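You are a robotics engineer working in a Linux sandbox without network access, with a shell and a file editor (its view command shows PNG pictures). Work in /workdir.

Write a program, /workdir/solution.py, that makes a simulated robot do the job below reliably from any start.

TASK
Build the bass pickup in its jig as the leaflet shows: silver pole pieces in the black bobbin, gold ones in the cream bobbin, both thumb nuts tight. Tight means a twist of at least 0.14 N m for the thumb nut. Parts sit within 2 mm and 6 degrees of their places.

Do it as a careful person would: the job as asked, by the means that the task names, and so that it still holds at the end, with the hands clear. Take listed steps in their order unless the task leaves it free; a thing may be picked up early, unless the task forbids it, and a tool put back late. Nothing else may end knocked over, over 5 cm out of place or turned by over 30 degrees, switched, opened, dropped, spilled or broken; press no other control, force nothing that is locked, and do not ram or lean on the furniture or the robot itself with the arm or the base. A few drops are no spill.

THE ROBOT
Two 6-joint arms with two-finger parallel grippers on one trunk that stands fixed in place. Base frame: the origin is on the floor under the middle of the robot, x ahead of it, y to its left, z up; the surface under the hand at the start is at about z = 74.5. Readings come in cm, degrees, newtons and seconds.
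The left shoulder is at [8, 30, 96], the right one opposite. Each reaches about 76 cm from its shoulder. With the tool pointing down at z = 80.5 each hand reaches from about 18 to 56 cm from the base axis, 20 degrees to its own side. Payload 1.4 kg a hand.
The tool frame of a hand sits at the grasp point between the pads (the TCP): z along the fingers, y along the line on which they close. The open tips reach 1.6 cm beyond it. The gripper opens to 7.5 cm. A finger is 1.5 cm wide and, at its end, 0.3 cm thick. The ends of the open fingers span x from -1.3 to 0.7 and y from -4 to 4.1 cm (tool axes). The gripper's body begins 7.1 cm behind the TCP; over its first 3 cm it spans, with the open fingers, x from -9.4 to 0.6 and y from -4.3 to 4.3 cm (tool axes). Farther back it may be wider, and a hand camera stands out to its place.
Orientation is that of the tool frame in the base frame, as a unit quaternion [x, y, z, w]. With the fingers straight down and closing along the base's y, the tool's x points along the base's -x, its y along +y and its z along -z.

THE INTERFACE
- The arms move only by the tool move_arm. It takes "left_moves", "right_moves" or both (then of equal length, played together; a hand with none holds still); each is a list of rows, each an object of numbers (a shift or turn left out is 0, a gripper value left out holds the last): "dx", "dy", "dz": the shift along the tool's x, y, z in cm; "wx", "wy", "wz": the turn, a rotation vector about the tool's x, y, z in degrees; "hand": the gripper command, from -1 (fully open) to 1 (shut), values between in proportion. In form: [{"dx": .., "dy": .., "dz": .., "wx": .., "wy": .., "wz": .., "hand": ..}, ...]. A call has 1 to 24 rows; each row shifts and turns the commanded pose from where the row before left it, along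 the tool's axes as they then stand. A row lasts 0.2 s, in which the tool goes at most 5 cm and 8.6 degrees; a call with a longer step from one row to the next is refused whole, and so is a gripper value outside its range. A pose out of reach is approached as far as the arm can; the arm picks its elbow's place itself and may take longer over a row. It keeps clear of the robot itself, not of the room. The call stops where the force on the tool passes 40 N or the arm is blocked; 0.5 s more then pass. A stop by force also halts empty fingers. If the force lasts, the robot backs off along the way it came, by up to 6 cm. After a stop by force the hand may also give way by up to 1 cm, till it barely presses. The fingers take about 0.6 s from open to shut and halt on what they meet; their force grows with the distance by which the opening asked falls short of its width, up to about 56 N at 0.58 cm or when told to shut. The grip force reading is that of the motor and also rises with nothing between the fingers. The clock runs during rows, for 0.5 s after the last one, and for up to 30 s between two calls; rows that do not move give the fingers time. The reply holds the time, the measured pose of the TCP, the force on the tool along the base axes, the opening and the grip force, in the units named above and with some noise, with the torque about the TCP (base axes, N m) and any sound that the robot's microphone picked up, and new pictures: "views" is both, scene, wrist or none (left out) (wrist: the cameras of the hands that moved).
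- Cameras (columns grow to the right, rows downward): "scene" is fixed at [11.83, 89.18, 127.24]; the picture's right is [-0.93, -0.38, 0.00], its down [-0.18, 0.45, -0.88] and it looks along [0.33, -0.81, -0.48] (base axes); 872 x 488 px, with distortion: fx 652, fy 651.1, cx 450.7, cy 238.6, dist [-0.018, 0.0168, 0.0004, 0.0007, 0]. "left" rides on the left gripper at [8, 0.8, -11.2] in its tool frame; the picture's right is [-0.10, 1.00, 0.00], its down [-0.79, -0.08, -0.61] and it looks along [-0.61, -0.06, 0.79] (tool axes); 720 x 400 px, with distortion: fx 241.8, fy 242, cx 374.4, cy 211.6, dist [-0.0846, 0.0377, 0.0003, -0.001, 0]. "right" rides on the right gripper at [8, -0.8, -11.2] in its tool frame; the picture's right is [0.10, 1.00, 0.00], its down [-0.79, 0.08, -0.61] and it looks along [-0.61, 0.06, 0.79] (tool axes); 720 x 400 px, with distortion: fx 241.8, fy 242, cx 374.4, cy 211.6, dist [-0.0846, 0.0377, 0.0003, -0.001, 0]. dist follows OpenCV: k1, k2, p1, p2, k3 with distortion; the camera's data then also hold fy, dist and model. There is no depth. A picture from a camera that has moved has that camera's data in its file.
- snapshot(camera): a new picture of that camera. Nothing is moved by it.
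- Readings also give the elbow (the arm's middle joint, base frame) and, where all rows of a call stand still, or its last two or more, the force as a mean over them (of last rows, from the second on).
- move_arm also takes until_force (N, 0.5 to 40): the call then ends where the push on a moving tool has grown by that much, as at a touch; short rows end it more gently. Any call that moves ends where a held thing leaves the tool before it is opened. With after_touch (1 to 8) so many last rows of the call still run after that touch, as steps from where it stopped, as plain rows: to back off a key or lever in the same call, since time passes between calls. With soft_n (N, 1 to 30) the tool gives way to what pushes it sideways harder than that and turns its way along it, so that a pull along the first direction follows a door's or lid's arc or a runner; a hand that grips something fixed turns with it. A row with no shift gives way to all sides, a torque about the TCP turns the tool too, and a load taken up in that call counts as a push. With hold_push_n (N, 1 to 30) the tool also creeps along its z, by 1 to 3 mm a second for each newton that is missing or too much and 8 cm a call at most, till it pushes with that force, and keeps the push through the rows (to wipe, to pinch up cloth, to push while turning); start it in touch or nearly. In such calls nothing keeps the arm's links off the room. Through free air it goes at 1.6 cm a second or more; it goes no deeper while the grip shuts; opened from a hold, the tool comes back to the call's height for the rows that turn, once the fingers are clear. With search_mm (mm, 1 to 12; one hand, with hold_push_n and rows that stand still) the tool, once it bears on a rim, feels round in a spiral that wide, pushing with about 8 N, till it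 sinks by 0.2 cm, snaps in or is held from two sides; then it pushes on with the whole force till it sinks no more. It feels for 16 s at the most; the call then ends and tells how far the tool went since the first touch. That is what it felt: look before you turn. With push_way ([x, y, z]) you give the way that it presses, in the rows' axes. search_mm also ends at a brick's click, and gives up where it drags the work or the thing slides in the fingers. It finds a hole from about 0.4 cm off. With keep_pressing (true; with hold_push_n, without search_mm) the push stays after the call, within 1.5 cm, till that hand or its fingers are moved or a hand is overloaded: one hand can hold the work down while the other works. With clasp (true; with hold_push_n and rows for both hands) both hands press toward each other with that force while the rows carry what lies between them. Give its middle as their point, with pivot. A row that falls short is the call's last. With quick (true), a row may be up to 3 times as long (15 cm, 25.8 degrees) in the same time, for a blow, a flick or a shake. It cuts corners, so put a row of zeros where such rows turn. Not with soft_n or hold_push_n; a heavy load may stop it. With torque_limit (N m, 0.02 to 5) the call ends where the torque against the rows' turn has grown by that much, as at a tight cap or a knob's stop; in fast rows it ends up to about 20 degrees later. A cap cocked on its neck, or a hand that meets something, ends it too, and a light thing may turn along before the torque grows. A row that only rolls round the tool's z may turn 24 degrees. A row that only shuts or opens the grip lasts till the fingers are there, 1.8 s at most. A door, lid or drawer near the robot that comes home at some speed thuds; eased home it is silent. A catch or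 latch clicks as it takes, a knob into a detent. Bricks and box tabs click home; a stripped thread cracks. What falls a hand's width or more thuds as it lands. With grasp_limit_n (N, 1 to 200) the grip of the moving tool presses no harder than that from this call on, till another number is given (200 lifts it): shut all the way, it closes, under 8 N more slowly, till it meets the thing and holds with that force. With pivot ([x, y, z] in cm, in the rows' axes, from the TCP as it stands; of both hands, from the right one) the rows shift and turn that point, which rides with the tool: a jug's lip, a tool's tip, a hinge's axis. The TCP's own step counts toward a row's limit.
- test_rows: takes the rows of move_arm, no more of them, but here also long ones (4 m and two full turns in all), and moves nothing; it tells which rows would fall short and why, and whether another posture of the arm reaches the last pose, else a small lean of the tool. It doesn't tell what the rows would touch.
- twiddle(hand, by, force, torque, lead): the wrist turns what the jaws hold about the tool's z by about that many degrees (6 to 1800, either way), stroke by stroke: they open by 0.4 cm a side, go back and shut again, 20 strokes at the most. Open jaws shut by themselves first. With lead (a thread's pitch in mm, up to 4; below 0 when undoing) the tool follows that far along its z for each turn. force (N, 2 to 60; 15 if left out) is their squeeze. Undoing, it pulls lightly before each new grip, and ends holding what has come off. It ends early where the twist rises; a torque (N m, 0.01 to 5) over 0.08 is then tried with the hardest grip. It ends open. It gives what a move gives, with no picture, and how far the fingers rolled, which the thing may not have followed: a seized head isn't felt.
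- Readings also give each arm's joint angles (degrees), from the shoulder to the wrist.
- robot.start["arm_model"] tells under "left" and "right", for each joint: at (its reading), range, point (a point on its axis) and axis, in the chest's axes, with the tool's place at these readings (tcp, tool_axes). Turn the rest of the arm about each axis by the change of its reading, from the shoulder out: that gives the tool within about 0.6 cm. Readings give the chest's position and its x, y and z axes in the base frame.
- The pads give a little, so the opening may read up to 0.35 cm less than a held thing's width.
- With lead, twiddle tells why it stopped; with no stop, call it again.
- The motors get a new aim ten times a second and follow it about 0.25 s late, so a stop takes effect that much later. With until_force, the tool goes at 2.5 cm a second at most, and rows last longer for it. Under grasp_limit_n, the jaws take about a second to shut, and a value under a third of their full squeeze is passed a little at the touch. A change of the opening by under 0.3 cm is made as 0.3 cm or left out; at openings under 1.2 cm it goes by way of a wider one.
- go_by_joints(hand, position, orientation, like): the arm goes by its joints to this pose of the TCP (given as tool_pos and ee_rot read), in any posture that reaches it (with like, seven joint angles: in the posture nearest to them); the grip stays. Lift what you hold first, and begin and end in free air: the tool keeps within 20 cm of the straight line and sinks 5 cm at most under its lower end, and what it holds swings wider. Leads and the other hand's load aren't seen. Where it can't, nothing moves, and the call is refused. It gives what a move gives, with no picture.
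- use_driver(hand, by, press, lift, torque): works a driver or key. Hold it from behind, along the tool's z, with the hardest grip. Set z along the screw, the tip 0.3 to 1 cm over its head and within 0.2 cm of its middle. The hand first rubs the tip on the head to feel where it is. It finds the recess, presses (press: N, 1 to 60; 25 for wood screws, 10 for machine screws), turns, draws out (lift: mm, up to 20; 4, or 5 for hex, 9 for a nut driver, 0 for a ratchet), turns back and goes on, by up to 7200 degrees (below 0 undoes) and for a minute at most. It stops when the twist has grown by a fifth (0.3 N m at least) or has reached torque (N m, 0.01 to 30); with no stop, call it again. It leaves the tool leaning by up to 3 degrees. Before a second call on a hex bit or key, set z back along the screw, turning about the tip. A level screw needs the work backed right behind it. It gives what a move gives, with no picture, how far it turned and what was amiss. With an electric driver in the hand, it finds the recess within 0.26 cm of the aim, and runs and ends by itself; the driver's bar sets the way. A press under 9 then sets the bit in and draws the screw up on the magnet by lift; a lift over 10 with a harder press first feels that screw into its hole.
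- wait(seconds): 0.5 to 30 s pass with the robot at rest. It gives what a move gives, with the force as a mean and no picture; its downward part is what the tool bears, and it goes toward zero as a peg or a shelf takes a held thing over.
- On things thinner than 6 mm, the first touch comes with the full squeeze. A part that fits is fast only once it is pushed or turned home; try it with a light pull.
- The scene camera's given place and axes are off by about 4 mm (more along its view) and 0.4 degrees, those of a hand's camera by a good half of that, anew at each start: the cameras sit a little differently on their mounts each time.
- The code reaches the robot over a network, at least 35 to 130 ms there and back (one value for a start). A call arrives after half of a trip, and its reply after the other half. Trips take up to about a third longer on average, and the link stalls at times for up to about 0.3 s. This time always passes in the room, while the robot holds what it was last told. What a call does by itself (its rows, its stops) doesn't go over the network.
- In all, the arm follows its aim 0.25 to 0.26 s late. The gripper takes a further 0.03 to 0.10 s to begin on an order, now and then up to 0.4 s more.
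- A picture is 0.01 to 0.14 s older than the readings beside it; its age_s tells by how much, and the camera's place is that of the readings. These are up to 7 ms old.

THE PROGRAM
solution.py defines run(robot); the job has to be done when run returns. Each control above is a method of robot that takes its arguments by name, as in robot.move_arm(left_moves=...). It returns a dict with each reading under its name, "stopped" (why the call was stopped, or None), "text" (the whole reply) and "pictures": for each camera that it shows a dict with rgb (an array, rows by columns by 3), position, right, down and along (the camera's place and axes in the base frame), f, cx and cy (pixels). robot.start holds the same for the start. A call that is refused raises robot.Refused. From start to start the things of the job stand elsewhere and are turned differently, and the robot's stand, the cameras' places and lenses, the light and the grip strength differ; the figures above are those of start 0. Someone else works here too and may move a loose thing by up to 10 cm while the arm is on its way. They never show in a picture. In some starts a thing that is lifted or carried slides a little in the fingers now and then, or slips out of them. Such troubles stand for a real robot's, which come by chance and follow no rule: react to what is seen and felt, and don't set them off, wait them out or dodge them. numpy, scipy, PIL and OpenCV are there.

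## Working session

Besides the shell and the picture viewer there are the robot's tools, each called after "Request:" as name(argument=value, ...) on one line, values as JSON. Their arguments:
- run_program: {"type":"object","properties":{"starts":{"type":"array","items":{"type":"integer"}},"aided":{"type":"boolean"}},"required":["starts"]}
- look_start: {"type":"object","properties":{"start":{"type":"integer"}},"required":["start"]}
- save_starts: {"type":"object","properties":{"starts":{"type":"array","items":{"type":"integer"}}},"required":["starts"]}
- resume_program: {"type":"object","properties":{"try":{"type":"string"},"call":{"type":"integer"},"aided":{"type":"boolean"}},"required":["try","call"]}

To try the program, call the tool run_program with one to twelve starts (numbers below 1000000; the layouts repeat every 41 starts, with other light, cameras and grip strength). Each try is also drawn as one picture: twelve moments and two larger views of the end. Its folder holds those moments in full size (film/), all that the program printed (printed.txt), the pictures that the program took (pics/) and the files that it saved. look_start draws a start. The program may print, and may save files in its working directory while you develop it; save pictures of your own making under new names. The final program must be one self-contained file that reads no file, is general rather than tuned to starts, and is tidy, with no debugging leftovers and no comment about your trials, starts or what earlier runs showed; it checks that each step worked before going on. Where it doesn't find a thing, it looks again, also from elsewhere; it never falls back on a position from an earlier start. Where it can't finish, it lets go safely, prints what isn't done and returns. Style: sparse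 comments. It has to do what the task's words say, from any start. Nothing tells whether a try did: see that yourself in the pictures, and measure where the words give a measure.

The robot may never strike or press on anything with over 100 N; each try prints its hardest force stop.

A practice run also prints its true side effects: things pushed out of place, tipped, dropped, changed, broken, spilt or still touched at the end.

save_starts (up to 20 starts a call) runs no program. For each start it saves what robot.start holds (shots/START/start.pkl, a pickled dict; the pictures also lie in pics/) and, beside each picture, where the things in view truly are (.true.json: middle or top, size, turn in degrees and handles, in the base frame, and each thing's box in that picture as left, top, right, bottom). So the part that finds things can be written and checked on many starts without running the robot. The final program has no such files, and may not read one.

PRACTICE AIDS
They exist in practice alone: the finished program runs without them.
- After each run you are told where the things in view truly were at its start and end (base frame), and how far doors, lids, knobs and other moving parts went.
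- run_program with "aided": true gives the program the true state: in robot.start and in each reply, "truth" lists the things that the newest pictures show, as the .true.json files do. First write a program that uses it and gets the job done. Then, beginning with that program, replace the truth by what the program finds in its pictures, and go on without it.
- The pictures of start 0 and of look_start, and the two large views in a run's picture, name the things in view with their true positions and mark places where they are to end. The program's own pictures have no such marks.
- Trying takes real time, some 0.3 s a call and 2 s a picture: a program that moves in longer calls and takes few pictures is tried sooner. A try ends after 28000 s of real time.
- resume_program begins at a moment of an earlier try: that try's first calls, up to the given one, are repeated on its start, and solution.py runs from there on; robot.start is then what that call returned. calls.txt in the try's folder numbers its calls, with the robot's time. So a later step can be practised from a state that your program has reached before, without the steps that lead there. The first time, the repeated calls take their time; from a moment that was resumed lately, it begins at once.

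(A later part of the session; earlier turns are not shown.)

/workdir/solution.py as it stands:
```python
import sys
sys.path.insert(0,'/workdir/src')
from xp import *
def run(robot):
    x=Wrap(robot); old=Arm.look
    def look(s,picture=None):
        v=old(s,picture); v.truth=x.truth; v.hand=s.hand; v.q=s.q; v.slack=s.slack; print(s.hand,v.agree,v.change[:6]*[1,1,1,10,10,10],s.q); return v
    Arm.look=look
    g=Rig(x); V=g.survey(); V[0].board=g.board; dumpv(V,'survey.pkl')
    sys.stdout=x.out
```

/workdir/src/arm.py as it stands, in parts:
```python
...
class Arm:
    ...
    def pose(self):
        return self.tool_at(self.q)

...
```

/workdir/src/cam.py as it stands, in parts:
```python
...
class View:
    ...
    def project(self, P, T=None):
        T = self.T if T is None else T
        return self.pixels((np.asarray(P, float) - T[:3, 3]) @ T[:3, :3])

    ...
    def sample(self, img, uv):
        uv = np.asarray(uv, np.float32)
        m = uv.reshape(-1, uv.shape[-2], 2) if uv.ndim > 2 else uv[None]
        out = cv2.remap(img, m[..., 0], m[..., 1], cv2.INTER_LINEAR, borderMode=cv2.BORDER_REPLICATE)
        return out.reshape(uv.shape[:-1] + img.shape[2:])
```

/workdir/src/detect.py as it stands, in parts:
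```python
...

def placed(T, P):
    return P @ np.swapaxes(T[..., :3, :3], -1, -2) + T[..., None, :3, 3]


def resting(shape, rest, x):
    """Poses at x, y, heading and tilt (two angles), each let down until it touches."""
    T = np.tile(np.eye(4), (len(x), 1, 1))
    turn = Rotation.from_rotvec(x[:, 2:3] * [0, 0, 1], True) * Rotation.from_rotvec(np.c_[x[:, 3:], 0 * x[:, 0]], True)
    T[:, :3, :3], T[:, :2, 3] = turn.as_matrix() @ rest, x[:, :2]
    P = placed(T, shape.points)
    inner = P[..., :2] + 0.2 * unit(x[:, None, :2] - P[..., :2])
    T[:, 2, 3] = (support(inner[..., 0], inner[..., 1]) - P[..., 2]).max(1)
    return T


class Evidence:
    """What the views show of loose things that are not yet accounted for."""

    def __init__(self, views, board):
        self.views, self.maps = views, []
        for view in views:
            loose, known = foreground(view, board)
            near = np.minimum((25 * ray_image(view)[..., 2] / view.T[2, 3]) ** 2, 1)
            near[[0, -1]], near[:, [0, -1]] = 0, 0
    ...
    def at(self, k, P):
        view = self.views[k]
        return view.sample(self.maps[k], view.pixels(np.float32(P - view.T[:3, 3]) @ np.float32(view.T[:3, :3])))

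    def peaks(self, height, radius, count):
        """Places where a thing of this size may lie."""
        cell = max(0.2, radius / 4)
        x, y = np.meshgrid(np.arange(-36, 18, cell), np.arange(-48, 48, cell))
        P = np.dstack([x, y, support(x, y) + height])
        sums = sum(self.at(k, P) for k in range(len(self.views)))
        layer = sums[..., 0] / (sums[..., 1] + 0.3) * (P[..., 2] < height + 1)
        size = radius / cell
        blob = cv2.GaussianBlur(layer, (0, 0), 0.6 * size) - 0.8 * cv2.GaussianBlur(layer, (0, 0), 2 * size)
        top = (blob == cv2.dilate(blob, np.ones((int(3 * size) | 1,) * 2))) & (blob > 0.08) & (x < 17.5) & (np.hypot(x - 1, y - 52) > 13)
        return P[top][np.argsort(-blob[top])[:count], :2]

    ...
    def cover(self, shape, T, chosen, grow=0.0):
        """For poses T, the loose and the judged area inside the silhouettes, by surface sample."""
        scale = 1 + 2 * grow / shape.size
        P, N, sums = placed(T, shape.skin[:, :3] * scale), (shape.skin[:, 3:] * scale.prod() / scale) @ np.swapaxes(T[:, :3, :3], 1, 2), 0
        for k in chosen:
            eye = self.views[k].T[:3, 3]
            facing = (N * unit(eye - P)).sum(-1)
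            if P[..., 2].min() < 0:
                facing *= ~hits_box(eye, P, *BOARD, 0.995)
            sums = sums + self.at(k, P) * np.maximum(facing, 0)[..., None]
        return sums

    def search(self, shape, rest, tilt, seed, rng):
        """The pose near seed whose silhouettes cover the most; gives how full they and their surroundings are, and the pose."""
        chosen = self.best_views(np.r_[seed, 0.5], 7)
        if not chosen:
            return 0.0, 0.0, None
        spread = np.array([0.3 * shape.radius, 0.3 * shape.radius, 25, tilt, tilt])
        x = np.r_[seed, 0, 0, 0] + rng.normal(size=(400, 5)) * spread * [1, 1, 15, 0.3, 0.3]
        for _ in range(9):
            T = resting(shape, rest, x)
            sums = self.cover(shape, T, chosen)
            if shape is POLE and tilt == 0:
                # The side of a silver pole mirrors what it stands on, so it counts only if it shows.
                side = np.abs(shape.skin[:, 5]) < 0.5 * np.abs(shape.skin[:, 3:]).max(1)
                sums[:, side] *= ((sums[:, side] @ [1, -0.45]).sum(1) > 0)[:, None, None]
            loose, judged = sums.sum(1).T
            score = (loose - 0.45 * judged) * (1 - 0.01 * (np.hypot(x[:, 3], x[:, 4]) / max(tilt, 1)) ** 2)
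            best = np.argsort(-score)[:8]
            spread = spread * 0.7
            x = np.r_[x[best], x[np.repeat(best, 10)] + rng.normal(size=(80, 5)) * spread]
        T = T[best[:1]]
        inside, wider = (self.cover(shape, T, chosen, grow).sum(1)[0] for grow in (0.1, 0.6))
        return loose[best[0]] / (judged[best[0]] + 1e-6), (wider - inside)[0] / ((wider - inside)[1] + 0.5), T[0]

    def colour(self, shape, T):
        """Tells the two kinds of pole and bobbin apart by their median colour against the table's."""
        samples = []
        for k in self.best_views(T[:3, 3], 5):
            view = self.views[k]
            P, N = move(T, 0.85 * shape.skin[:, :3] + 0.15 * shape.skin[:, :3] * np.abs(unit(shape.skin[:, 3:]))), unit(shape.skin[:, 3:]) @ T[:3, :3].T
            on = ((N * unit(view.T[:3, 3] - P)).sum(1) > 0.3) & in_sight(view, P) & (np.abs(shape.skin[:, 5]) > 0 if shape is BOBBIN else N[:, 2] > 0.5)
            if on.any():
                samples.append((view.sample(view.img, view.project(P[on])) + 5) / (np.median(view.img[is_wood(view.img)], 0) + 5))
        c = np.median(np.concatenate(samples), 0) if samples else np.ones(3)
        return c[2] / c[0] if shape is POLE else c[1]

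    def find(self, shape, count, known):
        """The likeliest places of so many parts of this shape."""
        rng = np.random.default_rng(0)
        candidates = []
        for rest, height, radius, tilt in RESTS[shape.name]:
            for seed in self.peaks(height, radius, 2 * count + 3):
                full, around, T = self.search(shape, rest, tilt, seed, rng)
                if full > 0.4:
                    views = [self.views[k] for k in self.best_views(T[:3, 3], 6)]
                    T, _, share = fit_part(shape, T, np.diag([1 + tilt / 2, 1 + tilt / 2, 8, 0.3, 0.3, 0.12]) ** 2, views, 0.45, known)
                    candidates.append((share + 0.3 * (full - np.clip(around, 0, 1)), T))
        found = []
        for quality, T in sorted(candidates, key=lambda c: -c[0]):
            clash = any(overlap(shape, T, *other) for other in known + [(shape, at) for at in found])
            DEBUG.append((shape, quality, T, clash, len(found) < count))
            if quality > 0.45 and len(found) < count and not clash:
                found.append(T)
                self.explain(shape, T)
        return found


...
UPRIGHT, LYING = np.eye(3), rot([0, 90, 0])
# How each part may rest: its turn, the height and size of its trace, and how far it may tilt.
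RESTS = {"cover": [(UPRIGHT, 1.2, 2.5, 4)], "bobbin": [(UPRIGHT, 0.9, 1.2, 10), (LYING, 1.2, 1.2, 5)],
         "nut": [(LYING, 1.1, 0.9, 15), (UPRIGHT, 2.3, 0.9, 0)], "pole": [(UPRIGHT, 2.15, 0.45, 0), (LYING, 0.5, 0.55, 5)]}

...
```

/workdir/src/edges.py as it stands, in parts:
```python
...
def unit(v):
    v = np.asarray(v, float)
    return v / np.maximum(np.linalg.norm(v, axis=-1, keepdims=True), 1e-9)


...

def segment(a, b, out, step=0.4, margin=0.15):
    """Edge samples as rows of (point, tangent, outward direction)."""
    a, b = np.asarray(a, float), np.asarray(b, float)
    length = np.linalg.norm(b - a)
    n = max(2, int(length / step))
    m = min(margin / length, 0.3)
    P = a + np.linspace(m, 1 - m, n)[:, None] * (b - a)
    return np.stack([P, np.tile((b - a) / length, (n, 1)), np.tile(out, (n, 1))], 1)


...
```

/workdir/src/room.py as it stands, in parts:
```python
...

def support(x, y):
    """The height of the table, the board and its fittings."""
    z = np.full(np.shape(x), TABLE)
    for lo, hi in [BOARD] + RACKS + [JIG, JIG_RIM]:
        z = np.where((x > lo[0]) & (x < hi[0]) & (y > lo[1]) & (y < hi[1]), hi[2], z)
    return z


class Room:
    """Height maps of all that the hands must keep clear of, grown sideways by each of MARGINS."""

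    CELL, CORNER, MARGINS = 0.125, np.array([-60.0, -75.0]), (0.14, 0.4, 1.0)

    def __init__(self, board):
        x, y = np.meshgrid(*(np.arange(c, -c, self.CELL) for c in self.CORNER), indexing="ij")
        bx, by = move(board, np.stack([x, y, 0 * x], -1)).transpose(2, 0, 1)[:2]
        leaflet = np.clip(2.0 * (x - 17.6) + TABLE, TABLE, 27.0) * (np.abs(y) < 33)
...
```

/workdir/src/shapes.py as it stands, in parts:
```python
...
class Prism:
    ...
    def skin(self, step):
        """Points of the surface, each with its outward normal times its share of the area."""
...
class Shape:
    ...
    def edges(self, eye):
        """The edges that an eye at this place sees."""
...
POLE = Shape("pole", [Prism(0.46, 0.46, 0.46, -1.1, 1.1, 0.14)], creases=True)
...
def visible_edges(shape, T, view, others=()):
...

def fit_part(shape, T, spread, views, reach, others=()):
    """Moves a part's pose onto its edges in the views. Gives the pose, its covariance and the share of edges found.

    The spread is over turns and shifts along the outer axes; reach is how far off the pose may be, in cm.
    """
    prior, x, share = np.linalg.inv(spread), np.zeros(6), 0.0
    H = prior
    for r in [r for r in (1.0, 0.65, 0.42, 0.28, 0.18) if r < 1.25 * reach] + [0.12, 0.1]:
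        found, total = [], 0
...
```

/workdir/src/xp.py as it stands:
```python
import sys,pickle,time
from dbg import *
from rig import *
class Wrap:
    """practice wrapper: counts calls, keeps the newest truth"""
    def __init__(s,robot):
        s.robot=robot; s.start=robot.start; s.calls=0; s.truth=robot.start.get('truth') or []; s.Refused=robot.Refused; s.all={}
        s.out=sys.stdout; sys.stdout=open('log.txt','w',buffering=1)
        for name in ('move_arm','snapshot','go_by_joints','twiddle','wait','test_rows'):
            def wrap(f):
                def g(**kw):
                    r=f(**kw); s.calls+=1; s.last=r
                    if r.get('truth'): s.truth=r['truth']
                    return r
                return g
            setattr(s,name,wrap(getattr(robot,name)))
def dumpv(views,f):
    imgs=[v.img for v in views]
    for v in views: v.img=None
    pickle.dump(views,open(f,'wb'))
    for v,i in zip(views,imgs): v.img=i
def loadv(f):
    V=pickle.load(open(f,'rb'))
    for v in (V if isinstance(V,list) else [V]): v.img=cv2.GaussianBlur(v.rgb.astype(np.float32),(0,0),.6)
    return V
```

View /workdir/tmp/m.png

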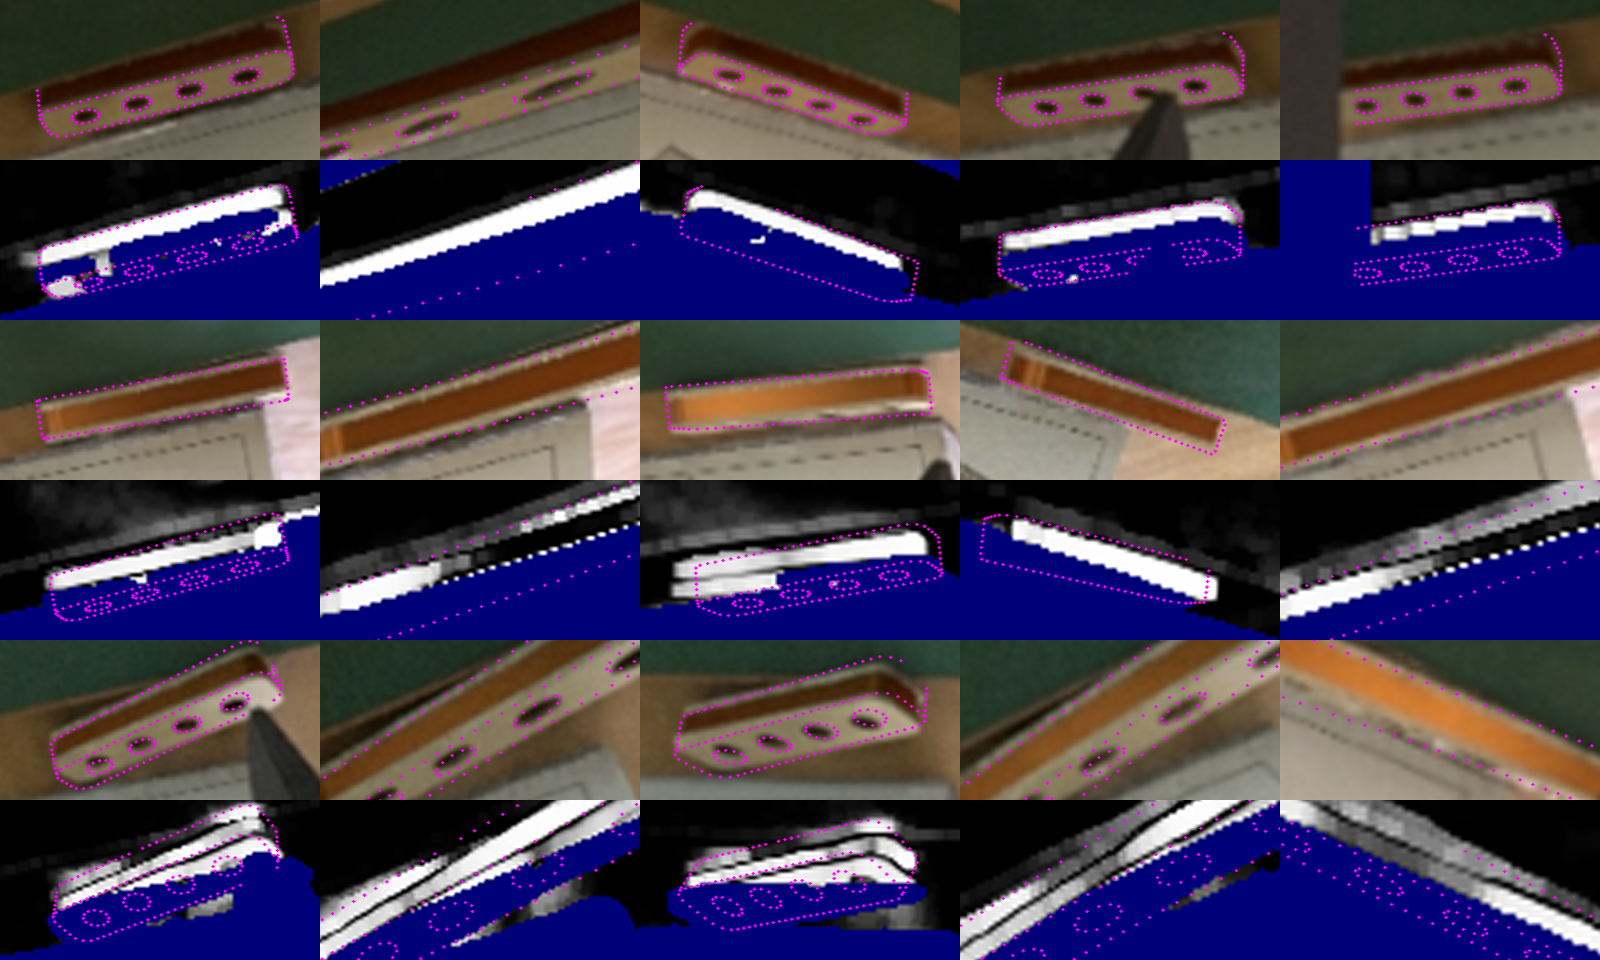

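```bash
cd /workdir; python3 - <<'E'
s=open('src/detect.py').read()
a=s.index("def placed(T, P):"); b=s.index("def resting(")
s=s[:a]+s[b:]
s=s.replace('''        T = T[best[:1]]
        inside, wider = (self.cover(shape, T, chosen, grow).sum(1)[0] for grow in (0.1, 0.6))
        return loose[best[0]] / (judged[best[0]] + 1e-6), (wider - inside)[0] / ((wider - inside)[1] + 0.5), T[0]''','''        if loose[best[0]] < 0.5 * judged[best[0]] + 0.5:
            return 0.0, None
        views, x = [self.views[k] for k in chosen[:6]], x[0]
        fits = [T[best[0]]]
        if shape is not POLE:
            spread, x = np.array([0.1 * shape.radius, 0.1 * shape.radius, 6, 0.7 * tilt, 0.7 * tilt]), x[None]
            for count in (1200, 400, 200, 100):
                x = np.r_[x, x[rng.integers(len(x), size=count)] + rng.normal(size=(count, 5)) * spread]
                T = resting(shape, rest, x)
                x, spread = x[np.argsort(-edge_scores(shape, T, views, known))[:6]], spread / 2
            fits.append(resting(shape, rest, x)[0])
        spread = np.diag([1 + tilt / 3, 1 + tilt / 3, 6, 0.25, 0.25, 0.12]) ** 2
        T, _, share = max((fit_part(shape, T, spread, views, 0.3, known) for T in fits), key=lambda fit: fit[2])
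        inside, wider = (self.cover(shape, T[None], chosen, grow).sum(1)[0] for grow in (0.0, 0.6))
        full, around = max(inside[0] / (inside[1] + 0.5), 0.5 * (shape is POLE)), (wider - inside)[0] / (abs(wider - inside)[1] + 1)
        return share + 0.3 * (full - np.clip(around, 0, 1)), T''')
s=s.replace("def search(self, shape, rest, tilt, seed, rng):","def search(self, shape, rest, tilt, seed, known, rng):").replace("return 0.0, 0.0, None","return 0.0, None")
s=s.replace("The pose near seed whose silhouettes cover the most; gives how full they and their surroundings are, and the pose.","The best pose near seed, first by silhouettes and then by edges, and how good it is.")
a=s.index("        candidates = []"); b=s.index("        found = []")
s=s[:a]+'''        candidates = [self.search(shape, rest, tilt, seed, known, rng) for rest, height, radius, tilt in RESTS[shape.name]
                      for seed in self.peaks(height, radius, 2 * count + 3)]
'''+s[b:]
s=s.replace("        for quality, T in sorted(candidates, key=lambda c: -c[0]):","        for quality, T in sorted((c for c in candidates if c[0] > 0.3), key=lambda c: -c[0]):")
s=s.replace('"bobbin": [(UPRIGHT, 0.9, 1.2, 10), (LYING, 1.2, 1.2, 5)]','"bobbin": [(UPRIGHT, 0.9, 2.2, 10), (LYING, 1.2, 2.0, 5)]').replace("(UPRIGHT, 1.2, 2.5, 4)","(UPRIGHT, 1.2, 3.0, 4)")
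s=s.replace("np.ones((int(3 * size) | 1,) * 2))) & (blob > 0.08)","np.ones((int(3 * size) | 1,) * 2))) & (blob > 0.04)")
s=s.replace("x, y = np.meshgrid(np.arange(-36, 18, cell), np.arange(-48, 48, cell))","x, y = np.meshgrid(np.arange(-36, 21, cell), np.arange(-48, 48, cell))")
s=s.replace("cv2.GaussianBlur(layer, (0, 0), 0.6 * size) - 0.8 * cv2.GaussianBlur(layer, (0, 0), 2 * size)","np.dot(np.dstack([cv2.GaussianBlur(layer, (0, 0), k * size, borderType=cv2.BORDER_CONSTANT) for k in (0.6, 2)]), np.float32([1, -0.8]))")
open('src/detect.py','w').write(s)
s=open('src/edges.py').read()
s=s.replace('''def segment(a, b''','''def placed(T, P):
    """The points P at each of the poses T."""
    return P @ np.swapaxes(T[..., :3, :3], -1, -2) + T[..., None, :3, 3]


def segment(a, b''')
open('src/edges.py','w').write(s)
s=open('src/shapes.py').read()
s=s.replace('''def fit_part(''','''def edge_scores(shape, poses, views, others=()):
    """How well each pose lies on edges in the views; the first pose decides which edges are in sight."""
    total = np.zeros(len(poses))
    for view in views:
        P, _, n = visible_edges(shape, poses[0], view, others)
        if len(P):
            every = slice(None, None, 1 + len(P) // 120)
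            uv, n = view.project(np.float32(placed(poses, P[every]))), 1.3 * n[every]
            step = np.linalg.norm(view.sample(view.img, uv + n) - view.sample(view.img, uv - n), axis=-1)
            total += (step / (step + 15)).mean(1) * len(P)
    return total


def fit_part(''')
open('src/shapes.py','w').write(s)
E
export OMP_NUM_THREADS=1 OPENBLAS_NUM_THREADS=1; (python3 tmp/det.py 027_start1 027_start21 027_start23 026_start4 026_start19 > tmp/o1 2>&1 & python3 tmp/det.py 027_start29 027_start40 026_start33 026_start10 026_start35 > tmp/o2 2>&1; wait); cat tmp/o1 tmp/o2
```

```text
027_start1 18 views 28s b 0.71 e10,-2 c0.32 | p 0.61 e7,-1 c1.42 | p 0.51 e7,-6 c1.58 | 
  MISS pole [-5.52 34.93  0.2 ] 0 []
p 0.57 e14,4 c2.04 | b 1.01 e6,1 c1.20 | p 0.84 e6,1 c0.53 | 
  MISS pole [-23.76 -20.08   0.2 ] 0 [0.35, 0.35]
p 0.81 e4,-2 c0.66 | p 0.84 e7,-1 c0.59 | c 0.82 e10,2 | n 0.75 e11,-1 | n 0.71 e5,-6 |  
  FP []
027_start21 20 views 34s b 0.58 e2,3 c1.00 | 
  MISS pole [-3.4 35.   0.2] 0 []

  MISS pole [-13.3  -7.    1.1] 0 []

  MISS pole [-22.4  21.7   0.2] 0 []
p 0.59 e1,-2 c1.72 | b 0.99 e2,3 c1.19 | p 0.87 e1,2 c0.56 | p 0.61 e11,-1 c0.49 | p 0.73 e1,2 c0.53 | p 0.72 e2,1 c0.82 | c 0.86 e3,1 | n 0.66 e2,8 | n 0.74 e7,-2 |  
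  FP [('bobbin', 0.43, [4.3, 0.7, 3.1]), ('pole', 0.42, [-8.0, 22.6, 0.6]), ('pole', 0.41, [-7.9, 26.7, 0.5])]
027_start23 21 views 30s b 0.79 e4,-8 c0.41 | p 0.56 e6,-7 c1.74 | p 0.65 e3,-0 c1.53 | 
  MISS pole [-16.8  22.3   0.2] 0 []
p 0.53 e3,-4 c1.70 | 
  MISS bobbin [15.5  3.4 -0.3] 0 []
p 0.73 e4,-5 c0.35 | p 0.78 e3,-3 c0.49 | p 0.73 e1,1 c0.53 | p 0.83 e3,-4 c0.50 | c 0.79 e1,0 | n 0.65 e8,2 | n 0.62 e2,3 |  
  FP [('bobbin', 0.59, [15.6, 3.4, 0.3]), ('pole', 0.41, [-7.9, 16.5, 0.5])]
026_start4 18 views 28s b 0.78 e8,1 c0.35 | p 0.59 e4,-5 c1.62 | 
  MISS pole [ -9.5 -14.8   1.1] 0 [0.51]
p 0.67 e3,1 c1.72 | 
  MISS pole [-11.   34.3   0.2] 0 []

  MISS bobbin [15.4  9.6 -0.3] 0 []
p 0.78 e3,4 c0.89 | p 0.76 e3,2 c0.68 | p 0.84 e2,-0 c0.72 | p 0.84 e3,0 c0.56 | c 0.87 e0,-0 | n 0.68 e3,-3 | n 0.65 e5,8 |  
  FP [('bobbin', 0.7, [15.9, 9.6, 0.4]), ('pole', 0.72, [14.4, 7.7, -0.3]), ('pole', 0.66, [14.5, 9.7, -0.3]), ('pole', 0.54, [14.6, 11.9, -0.3]), ('pole', 0.43, [-7.9, 26.6, 0.5])]
026_start19 18 views 27s b 0.93 e1,3 c0.45 | p 0.73 e2,0 c1.64 | p 0.80 e1,1 c1.65 | p 0.67 e2,-3 c1.60 | p 0.62 e2,1 c1.57 | b 0.68 e20,12 TILT22/35 c1.00 | p 0.88 e2,1 c0.51 | p 0.78 e2,3 c0.45 | p 0.90 e5,-2 c0.51 | p 0.92 e1,-2 c0.55 | c 0.87 e2,-2 | n 0.69 e7,1 | n 0.66 e7,1 |  
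  FP [('cover', 0.42, [17.2, 15.4, 0.6])]
027_start29 21 views 32s b 0.82 e7,2 c0.43 | 
  MISS pole [-5.5 33.6  0.2] 0 []

  MISS pole [-22.3 -12.3   0.2] 0 []

  MISS pole [-9.9 35.3  0.2] 0 []
p 0.51 e2,1 c1.87 | 
  MISS bobbin [14.3 17.7  0.4] 23 [0.4]
p 0.75 e9,-13 c0.49 | 
  MISS pole [-12.2  -6.3   1.1] 0 []
p 0.78 e6,-5 c0.59 | p 0.71 e1,1 c0.69 | c 0.84 e3,1 | n 0.70 e6,-1 | n 0.79 e6,-3 |  
  FP [('cover', 0.41, [17.4, 18.4, 0.5]), ('bobbin', 0.48, [-12.4, -2.3, 1.2]), ('nut', 0.41, [14.4, 15.0, 0.3]), ('pole', 0.53, [15.5, 20.5, -0.4]), ('pole', 0.52, [13.5, 15.4, 0.7]), ('pole', 0.45, [-7.9, 25.4, 0.5])]
027_start40 22 views 30s b 0.75 e5,-3 c0.39 | p 0.67 e3,-4 c1.57 | p 0.55 e2,-4 c1.47 | p 0.51 e4,-7 c1.60 | p 0.62 e2,-2 c1.49 | b 0.65 e9,-1 c1.27 | p 0.80 e0,3 c0.53 | p 0.81 e1,2 c0.50 | p 0.74 e1,1 c0.44 | p 0.80 e5,-2 c0.64 | c 0.80 e1,-1 | n 0.68 e5,-8 | n 0.66 e7,3 |  
  FP []
026_start33 18 views 28s b 0.74 e5,-2 c0.32 | p 0.64 e2,-1 c1.76 | 
  MISS pole [-21.9 -19.7   0.2] 0 []
p 0.68 e6,-5 c1.60 | 
  MISS pole [-17.5  19.4   0.2] 0 []

  MISS bobbin [14.7 13.3  0.3] 37 [0.4]
p 0.79 e2,3 c0.55 | p 0.85 e2,-1 c0.51 | p 0.76 e5,1 c0.90 | p 0.79 e5,-1 c0.79 | c 0.78 e9,4 | n 0.62 e7,1 | n 0.67 e8,-2 |  
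  FP [('bobbin', 0.52, [15.4, 13.3, 0.3]), ('nut', 0.4, [-12.4, 0.5, 1.5])]
026_start10 18 views 28s b 0.93 e3,3 c0.48 | p 0.53 e7,-0 c1.41 | p 0.46 e11,-6 c1.58 | p 0.65 e2,-1 c1.94 | 
  MISS pole [-5.73 33.73  0.2 ] 0 []
b 0.87 e7,2 c1.07 | p 0.74 e8,0 c0.53 | p 0.76 e6,-1 c0.66 | p 0.72 e10,-6 c0.40 | p 0.91 e6,1 c0.76 | c 0.84 e9,2 | n 0.66 e7,0 | n 0.65 e5,-4 |  
  FP []
026_start35 18 views 29s b 0.90 e2,2 c0.46 | p 0.65 e7,-4 c1.52 | p 0.66 e7,2 c1.37 | p 0.67 e2,-2 c1.79 | 
  MISS pole [-6.43 34.44  0.2 ] 0 []
b 0.93 e2,3 c1.21 | p 0.58 e8,-2 c0.56 | p 0.68 e6,-0 c0.42 | p 0.79 e4,-3 c0.42 | p 0.78 e6,0 c0.84 | c 0.86 e6,1 | n 0.66 e16,0 | n 0.67 e3,-6 |  
  FP []
```

```bash
cd /workdir; python3 - <<'E'
s=open('src/detect.py').read()
a=s.index("def resting("); b=s.index("class Evidence")
s=s[:a]+'''def resting(shape, rest, x):
    """Poses at x, y, heading and tilt (two angles), each let down until it touches; a tilt that nothing props is taken back."""
    shares = np.array([0.0, 0.5, 0.8, 1.0] if x[:, 3:].any() else [0.0])
    tilts = (shares[:, None, None] * np.c_[x[:, 3:], 0 * x[:, 0]]).reshape(-1, 3)
    x = np.tile(x, (len(shares), 1))
    T = np.tile(np.eye(4), (len(x), 1, 1))
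    T[:, :3, :3] = (Rotation.from_rotvec(x[:, 2:3] * [0, 0, 1], True) * Rotation.from_rotvec(tilts, True)).as_matrix() @ rest
    T[:, :2, 3] = x[:, :2]
    points = np.r_[shape.points, shape.skin[:, :3]]
    P = placed(np.float32(T), np.float32(points[(points @ rest.T)[:, 2] < 0.1][::2]))
    inner = P[..., :2] + 0.15 * unit(x[:, None, :2] - P[..., :2])
    T[:, 2, 3] = (support(inner[..., 0], inner[..., 1]) - P[..., 2]).max(1)
    T = T.reshape(len(shares), -1, 4, 4)
    return T[np.argmin(T[..., 2, 3], 0), np.arange(T.shape[1])]


'''+s[b:]
a=s.index("            if shape is POLE and tilt == 0:"); b=s.index("            best = np.argsort(-score)[:8]")
s=s[:a]+'''            loose, judged = sums.T
            score = loose - 0.45 * judged
'''+s[b:]
s=s.replace('''            sums = sums + self.at(k, P) * np.maximum(facing, 0)[..., None]
        return sums
''','''            sums = sums + self.at(k, P) * np.maximum(facing, 0)[..., None]
        if shape is POLE and not grow and T[0, 2, 2] > 0.9:
            # The side of a silver pole mirrors what it stands on, so it counts only if it shows.
            side = shape.skin[:, 5] == 0
            sums[:, side] *= ((sums[:, side] @ [1, -0.6]).sum(1) > 0)[:, None, None]
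        return sums.sum(1)
''')
s=s.replace("the loose and the judged area inside the silhouettes, by surface sample","the loose and the judged area inside the silhouettes")
s=s.replace("if loose[best[0]] < 0.5 * judged[best[0]] + 0.5:","if score[best[0]] < 0.1:")
s=s.replace('''        inside, wider = (self.cover(shape, T[None], chosen, grow).sum(1)[0] for grow in (0.0, 0.6))
        full, around = max(inside[0] / (inside[1] + 0.5), 0.5 * (shape is POLE)), (wider - inside)[0] / (abs(wider - inside)[1] + 1)
''','''        inside, snug, wide = (self.cover(shape, T[None], chosen, grow)[0] for grow in (0.0, 0.1, 0.6))
        full, around = inside[0] / (inside[1] + 0.1), (wide - snug)[0] / (abs(wide - snug)[1] + 1)
''')
s=s.replace('''        spread = np.diag([1 + tilt / 3, 1 + tilt / 3, 6, 0.25, 0.25, 0.12]) ** 2
        T, _, share = max((fit_part(shape, T, spread, views, 0.3, known) for T in fits), key=lambda fit: fit[2])''','''        spread = np.diag([0.5 + tilt / 8, 0.5 + tilt / 8, 6, 0.25, 0.25, 0.05]) ** 2
        T, _, share = max((fit_part(shape, T, spread, views, 0.3, known) for T in fits), key=lambda fit: fit[2])''')
s=s.replace("rng.normal(size=(400, 5)) * spread * [1, 1, 15, 0.3, 0.3]","rng.normal(size=(400, 5)) * spread * [1, 1, 15, 1, 1]")
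s=s.replace('"bobbin": [(UPRIGHT, 0.9, 2.2, 10)','"bobbin": [(UPRIGHT, 0.9, 2.2, 18)').replace('(UPRIGHT, 1.2, 3.0, 4)','(UPRIGHT, 1.2, 3.0, 6)').replace("(LYING, 0.5, 0.55, 5)","(LYING, 0.5, 0.55, 10)")
s=s.replace("for count in (1200, 400, 200, 100):","for count in (800, 300, 150, 80):")
open('src/detect.py','w').write(s)
s=open('src/room.py').read()
a=s.index("def support(x, y):"); b=s.index("class Room:")
s=s[:a]+'''def support(x, y):
    """The height of the table, the board and its fittings."""
    z = np.full(np.shape(x), TABLE, np.float32)
    for lo, hi in [BOARD] + RACKS + [JIG, JIG_RIM]:
        z[(x > lo[0]) & (x < hi[0]) & (y > lo[1]) & (y < hi[1])] = hi[2]
    return z


'''+s[b:]
open('src/room.py','w').write(s)
E
export OMP_NUM_THREADS=1 OPENBLAS_NUM_THREADS=1; (python3 tmp/det.py 027_start1 027_start21 027_start23 026_start4 026_start19 > tmp/o1 2>&1 & python3 tmp/det.py 027_start29 027_start40 026_start33 026_start10 026_start35 > tmp/o2 2>&1; wait); cat tmp/o1 tmp/o2 | sed -E 's/p 0.[6-9][0-9] e[0-9]+,-?[0-9]+ c[0-9.]+ \| //g'
```

```text
027_start1 18 views 29s b 0.72 e10,-2 c0.32 | p 0.51 e8,-6 c1.64 | b 1.01 e6,1 c1.20 | 
  MISS pole [-23.76 -20.08   0.2 ] 0 [0.4, 0.39]
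c 0.83 e10,2 | n 0.80 e11,-1 | n 0.72 e6,-5 |  
  FP [('bobbin', 0.46, [-12.7, -1.1, 0.7]), ('bobbin', 0.42, [-12.2, -0.3, 0.7])]
027_start21 20 views 34s b 0.57 e3,1 c1.00 | b 0.99 e2,3 c1.19 | c 0.84 e1,-1 | n 0.69 e1,3 | n 0.75 e7,-3 |  
  FP []
027_start23 21 views 31s b 0.60 e9,11 c0.39 | b 0.65 e5,9 c1.18 | c 0.79 e1,-0 | n 0.68 e7,1 | n 0.65 e1,2 |  
  FP []
026_start4 18 views 30s b 0.78 e8,1 c0.35 | b 0.75 e7,7 c1.20 | c 0.87 e0,-0 | n 0.69 e3,-4 | n 0.67 e7,6 |  
  FP [('pole', 0.47, [-7.9, 26.7, 0.5]), ('pole', 0.43, [-7.8, -27.5, 0.5]), ('pole', 0.41, [11.6, -23.3, 0.4]), ('pole', 0.4, [-8.0, 24.0, 0.7])]
026_start19 18 views 32s b 0.94 e1,3 c0.45 | 
  MISS bobbin [14.3 15.6  0.3] 35 [0.39]
c 0.87 e2,-2 | n 0.73 e5,-0 | n 0.70 e6,0 |  
  FP [('bobbin', 0.43, [14.7, 15.6, -0.2]), ('pole', 0.57, [15.3, 18.4, -0.4]), ('pole', 0.52, [15.3, 13.6, -0.5]), ('pole', 0.44, [15.3, 16.5, -0.5])]
027_start29 21 views 32s b 0.82 e7,3 c0.43 | b 0.66 e42,-25 c1.00 | c 0.84 e3,1 | n 0.72 e7,-2 | n 0.80 e6,-3 |  
  FP [('bobbin', 0.45, [-12.3, -2.4, 1.1]), ('nut', 0.44, [-12.6, -5.4, 1.1]), ('pole', 0.44, [-7.9, 25.4, 0.5]), ('pole', 0.44, [-7.8, 26.7, 0.4])]
027_start40 22 views 29s b 0.75 e5,-3 c0.39 | p 0.56 e4,-3 c1.61 | b 0.68 e10,-0 c1.27 | c 0.80 e1,-1 | n 0.69 e5,-8 | n 0.68 e5,-0 |  
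  FP []
026_start33 18 views 30s b 0.74 e5,-2 c0.32 | 
  MISS bobbin [14.7 13.3  0.3] 37 [0.42]
c 0.78 e9,4 | n 0.63 e7,2 | n 0.73 e9,-2 |  
  FP [('bobbin', 0.54, [15.4, 13.3, 0.3])]
026_start10 18 views 29s b 0.93 e2,3 c0.48 | p 0.59 e6,-1 c1.43 | p 0.50 e11,-6 c1.56 | b 0.88 e8,2 c1.07 | c 0.84 e9,2 | n 0.67 e6,-2 | n 0.66 e6,-4 |  
  FP [('pole', 0.4, [-7.9, 26.2, 0.5])]
026_start35 18 views 31s b 0.90 e2,2 c0.46 | b 0.94 e2,3 c1.21 | p 0.59 e9,-1 c0.57 | c 0.86 e6,0 | n 0.69 e16,-0 | n 0.66 e5,2 TILT85/80 |  
  FP [('cover', 0.47, [-2.2, 1.0, 3.3]), ('pole', 0.4, [-7.9, 26.9, 0.5])]
```

```bash
cd /workdir; python3 - <<'E'
s=open('src/detect.py').read()
s=s.replace("shares = np.array([0.0, 0.5, 0.8, 1.0] if x[:, 3:].any() else [0.0])","shares = np.array([1.0, 0.8, 0.5, 0.0] if x[:, 3:].any() else [0.0])")
s=s.replace("inner = P[..., :2] + 0.15 * unit(x[:, None, :2] - P[..., :2])","inner = P[..., :2] + 0.15 * unit(x[:, None, :2] - P[..., :2]) * (np.abs(tilts).max(1) < 10)[:, None, None]")
s=s.replace("    return T[np.argmin(T[..., 2, 3], 0), np.arange(T.shape[1])]","    return T[np.argmax(np.diff(T[..., 2, 3], axis=0, append=99) > 0, 0), np.arange(T.shape[1])]")
s=s.replace("on = ((N * unit(view.T[:3, 3] - P)).sum(1) > 0.3)","on = ((N * unit(view.T[:3, 3] - P)).sum(1) > 0.15)")
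open('src/detect.py','w').write(s)
E
ls -lt exp | head -8; grep -l -i "beta\|ratchet" exp/* runs/*/solution.py | tail -3; cat runs/025_start8/solution.py | head -70
```

```text
total 0
runs/025_start0/solution.py
runs/025_start8/solution.py
import sys
sys.path.insert(0,'/workdir/src')
from xp import *
def run(robot):
    x=X(robot); rng=np.random.default_rng(0); h='left'; a=x.A[h]; a.grip(1.0)
    B=x.B
    for T in (frame(tool(-25,12),(48,10,86)),frame(tool(-25,38),(58,5,86))):
      x.travel(a,inv(B)@T); q0=a.q.copy(); print('posture',a.q,joints(h,a.read)[1])
      def entry(q):
        p=forward(h,q)[:3,3]; s=forward(h,q+[0,.1,0,0,0,0])[:3,3]-p
        return (p+s*(85.5-p[2])/s[2])[:2]
      for name,js,beta in (('A',[0,3],1),('B',[0,3],.5),('C',[0,2],1),('D',[0,2],.5),('E',[5,3],.5),('F',[5,2],.5)):
        out=[]
        for n in range(7):
            goal=entry(q0)+rng.uniform(-.25,.25,2); b=np.full(2,beta*1.); ms=[]
            for k in range(12):
                miss=goal-entry(a.q); ms.append(np.linalg.norm(miss))
                if ms[-1]<.04: break
                J=np.stack([entry(a.q+np.eye(6)[j]*.1)-entry(a.q) for j in js],1)/.1
                d=np.linalg.solve(J,miss); on=np.abs(d)*np.linalg.norm(J,axis=0)>.025
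                c=a.q.copy(); c[js]+=on*(d+np.sign(d)*b*a.lag[js]); c[1]+=.3*(-1)**k
                before=a.q; a.play([forward(h,c)]); moved=(a.q-before)[js]/d
                b=np.where(on&(moved<.3),b+.2,beta)
            out.append(k); print('   ',name,' '.join('%d'%(100*m) for m in ms),'z',round(a.read[2,3],2))
        print(name,out,np.mean(out))
    sys.stdout=x.outgrep: exp/*: No such file or directory
```

```bash
cd /workdir; grep -l -i "push" runs/0[012]*/solution.py | tr '\n' ' '; f=$(grep -l -i "def push" runs/0[012]*/solution.py | head -1); echo $f; cat $f | head -60; cat $(dirname $f)/log.txt $(dirname $f)/printed.txt 2>/dev/null | cut -c1-170 | head -30
```

```text
runs/014_start0/solution.py runs/015_start0/solution.py runs/024_start0/solution.py runs/015_start0/solution.py
import sys
sys.path.insert(0,'/workdir/src')
from xp import *
from clear import *
BLOCK=Prism(1.1,4.4,.5,-.65,.65)
def run(robot):
    x=X(robot,'/workdir/runs/013_start0/black.state'); a=x.A['left']; H=x.keep['H']
    seat=frame(None,(-ROW,0,PLATE+.65))
    def seen(T,tag):
        v=x.look(a,tag); T2,S,sc=fit_part(BOBBIN,T,np.diag([1.5,5,2,.2,.2,.2])**2,[v],.3); print('   seen',ang(T2),round(sc,2),x.true('wound bobbin',T[:3,3])); return T2
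    def push(T,d,dist,R):
        d=np.array(d,float); F=finger_points(0)@R.T; tip=F[np.argmin(F[:,2])]
        p=T[:3,3].copy(); p[:2]-=(R@[0,0,1.6])[:2]; p[2]=3.05-tip[2]
        s=next(s for s in np.arange(0,9,.02) if BLOCK.distance(move(inv(T),F+p-s*d)).min()>0)
        P=frame(R,p-s*d); back=frame(None,-.35*d)@P
        a.line(up(back,2)); a.line(back,.7); print('  start',twist(a.pose,back)); goal=frame(None,dist*d)@P; a.line(goal,.15,free=False); print('  end',twist(a.pose,goal)); x.show(a)
        a.line(frame(None,-.3*d)@a.pose,.3); a.line(up(a.pose,2.5))
    R=tool(90,-10); a.grip(0); T=seen(frame(None,(-1.2,-.2,3.25)),'first')
    push(T,(0,1,0),-T[1,3]+.2,R); T=seen(T,'pushed y')
    for k in range(3):
        if T[2,3]<3.02: break
        s=np.sign(-ROW-T[0,3]); push(T,(s,0,0),abs(-ROW-T[0,3])+.2,R); T=seen(T,'pushed x')
    x.save('seated')
    sys.stdout=x.out
  v000 first 283 [-0.02 -0.03 -0.01  0.1   0.13  0.12]
   seen [-1.23 -0.24  3.33 -0.01  0.6  -0.57] 0.62 (array([-1.2, -0.2,  3.3]), np.float64(0.0), 0)
  start [-0.    0.05 -0.09 -0.09  0.    0.18]
  end [-0.2  -0.06 -0.59 -0.05 -0.51  0.23]
 t 95.3 tcp [-1.28 -5.81  4.96] cmd-read [0.14 0.38 0.57] F [4.9, -1.7, -1.5] w 0.0 38.8 []
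  v001 pushed y 253 [ 0.1   0.05  0.01  0.25  0.51 -1.29]
   seen [-1.18 -0.21  3.34 -0.04 -0.37 -0.15] 0.62 (array([-1.1,  0. ,  2.9]), np.float64(0.0), 0)
  start [ 0.22  0.34  0.11 -0.08 -0.06  0.1 ]
  end [ 0.07  0.19  0.   -0.   -0.04  0.07]
 t 101.8 tcp [0.11 0.03 4.8 ] cmd-read [ 0.18 -0.14  0.72] F [5.0, -1.2, -1.1] w 0.0 38.7 []
  v002 pushed x 289 [ 0.06  0.04  0.   -0.14 -0.03 -0.26]
   seen [-1.12 -0.14  3.23 -0.71 -1.45  0.21] 0.54 (array([-1.2,  0. ,  2.9]), np.float64(0.0), 0)
  start [ 0.11  0.31 -0.15 -0.27 -0.04 -0.26]
  end [-0.05  0.01 -0.27  0.05 -0.04  0.04]
 t 107.2 tcp [0.12 0.1  4.77] cmd-read [ 0.15 -0.06  0.7 ] F [5.4, -1.3, -0.9] w 0.0 38.4 []
  v003 pushed x 287 [ 0.01  0.01 -0.04 -0.12 -0.38 -0.02]
   seen [-1.12 -0.07  3.08 -0.68 -3.24  0.38] 0.51 (array([-1.2,  0. ,  2.9]), np.float64(0.0), 0)
  start [ 0.09  0.31 -0.09 -0.01 -0.03 -0.08]
  end [ 0.   -0.07 -0.1   0.08  0.03  0.05]
 t 113.3 tcp [0.11 0.24 4.78] cmd-read [ 0.12 -0.08  0.7 ] F [5.6, -1.9, -0.6] w 0.0 38.5 []
  v004 pushed x 302 [ 0.03  0.04 -0.03 -0.14  0.06 -0.26]
   seen [-1.12 -0.06  3.04 -0.8  -4.63  0.27] 0.51 (array([-1.2,  0. ,  2.9]), np.float64(0.0), 0)
STATE seated call 120
```

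```bash
cd /workdir; ls; ls src tmp runs | head -150; wc -l src/*.py; cat solution.py
```

```text
exp
old
pics
runs
shots
solution.py
src
start0
tmp
runs:
004_start30
005_start0
006_start0
007_start0
008_start0
009_start0
010_start0
011_start0
011_start1
012_start0
013_start0
014_start0
015_start0
016_start0
017_start1
018_start1
019_start1
020_start1
021_start0
022_start2
023_start2
024_start0
025_start0
025_start8
026_start1
026_start10
026_start15
026_start19
026_start21
026_start25
026_start29
026_start33
026_start35
026_start4
026_start40
026_start8
027_start1
027_start21
027_start23
027_start29
027_start40
027_start8

src:
__pycache__
arm.py
board.py
cam.py
clear.py
dbg.py
detect.py
dev.py
edges.py
kin.py
mont.py
rect.py
rig.py
room.py
shapes.py
xp.py

tmp:
V0.pkl
a.png
a.py
b.png
ba.pkl
ba.py
c.png
det.py
err.py
err2.py
f1.py
f2.py
f3.py
inst.pkl
m.png
o1
o2
p.py
r1.py
r2.py
r3.py
t2.py
t_board.py
t_fit.py
t_kal.py
tab.py
tune.py
vv.py
  199 src/arm.py
   89 src/board.py
   48 src/cam.py
   22 src/clear.py
   28 src/dbg.py
  211 src/detect.py
   47 src/dev.py
  110 src/edges.py
   72 src/kin.py
   17 src/mont.py
   12 src/rect.py
   92 src/rig.py
   79 src/room.py
  207 src/shapes.py
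   25 src/xp.py
 1258 total
import sys
sys.path.insert(0,'/workdir/src')
from xp import *
def run(robot):
    x=Wrap(robot); old=Arm.look
    def look(s,picture=None):
        v=old(s,picture); v.truth=x.truth; v.hand=s.hand; v.q=s.q; v.slack=s.slack; print(s.hand,v.agree,v.change[:6]*[1,1,1,10,10,10],s.q); return v
    Arm.look=look
    g=Rig(x); V=g.survey(); V[0].board=g.board; dumpv(V,'survey.pkl')
    sys.stdout=x.out
```

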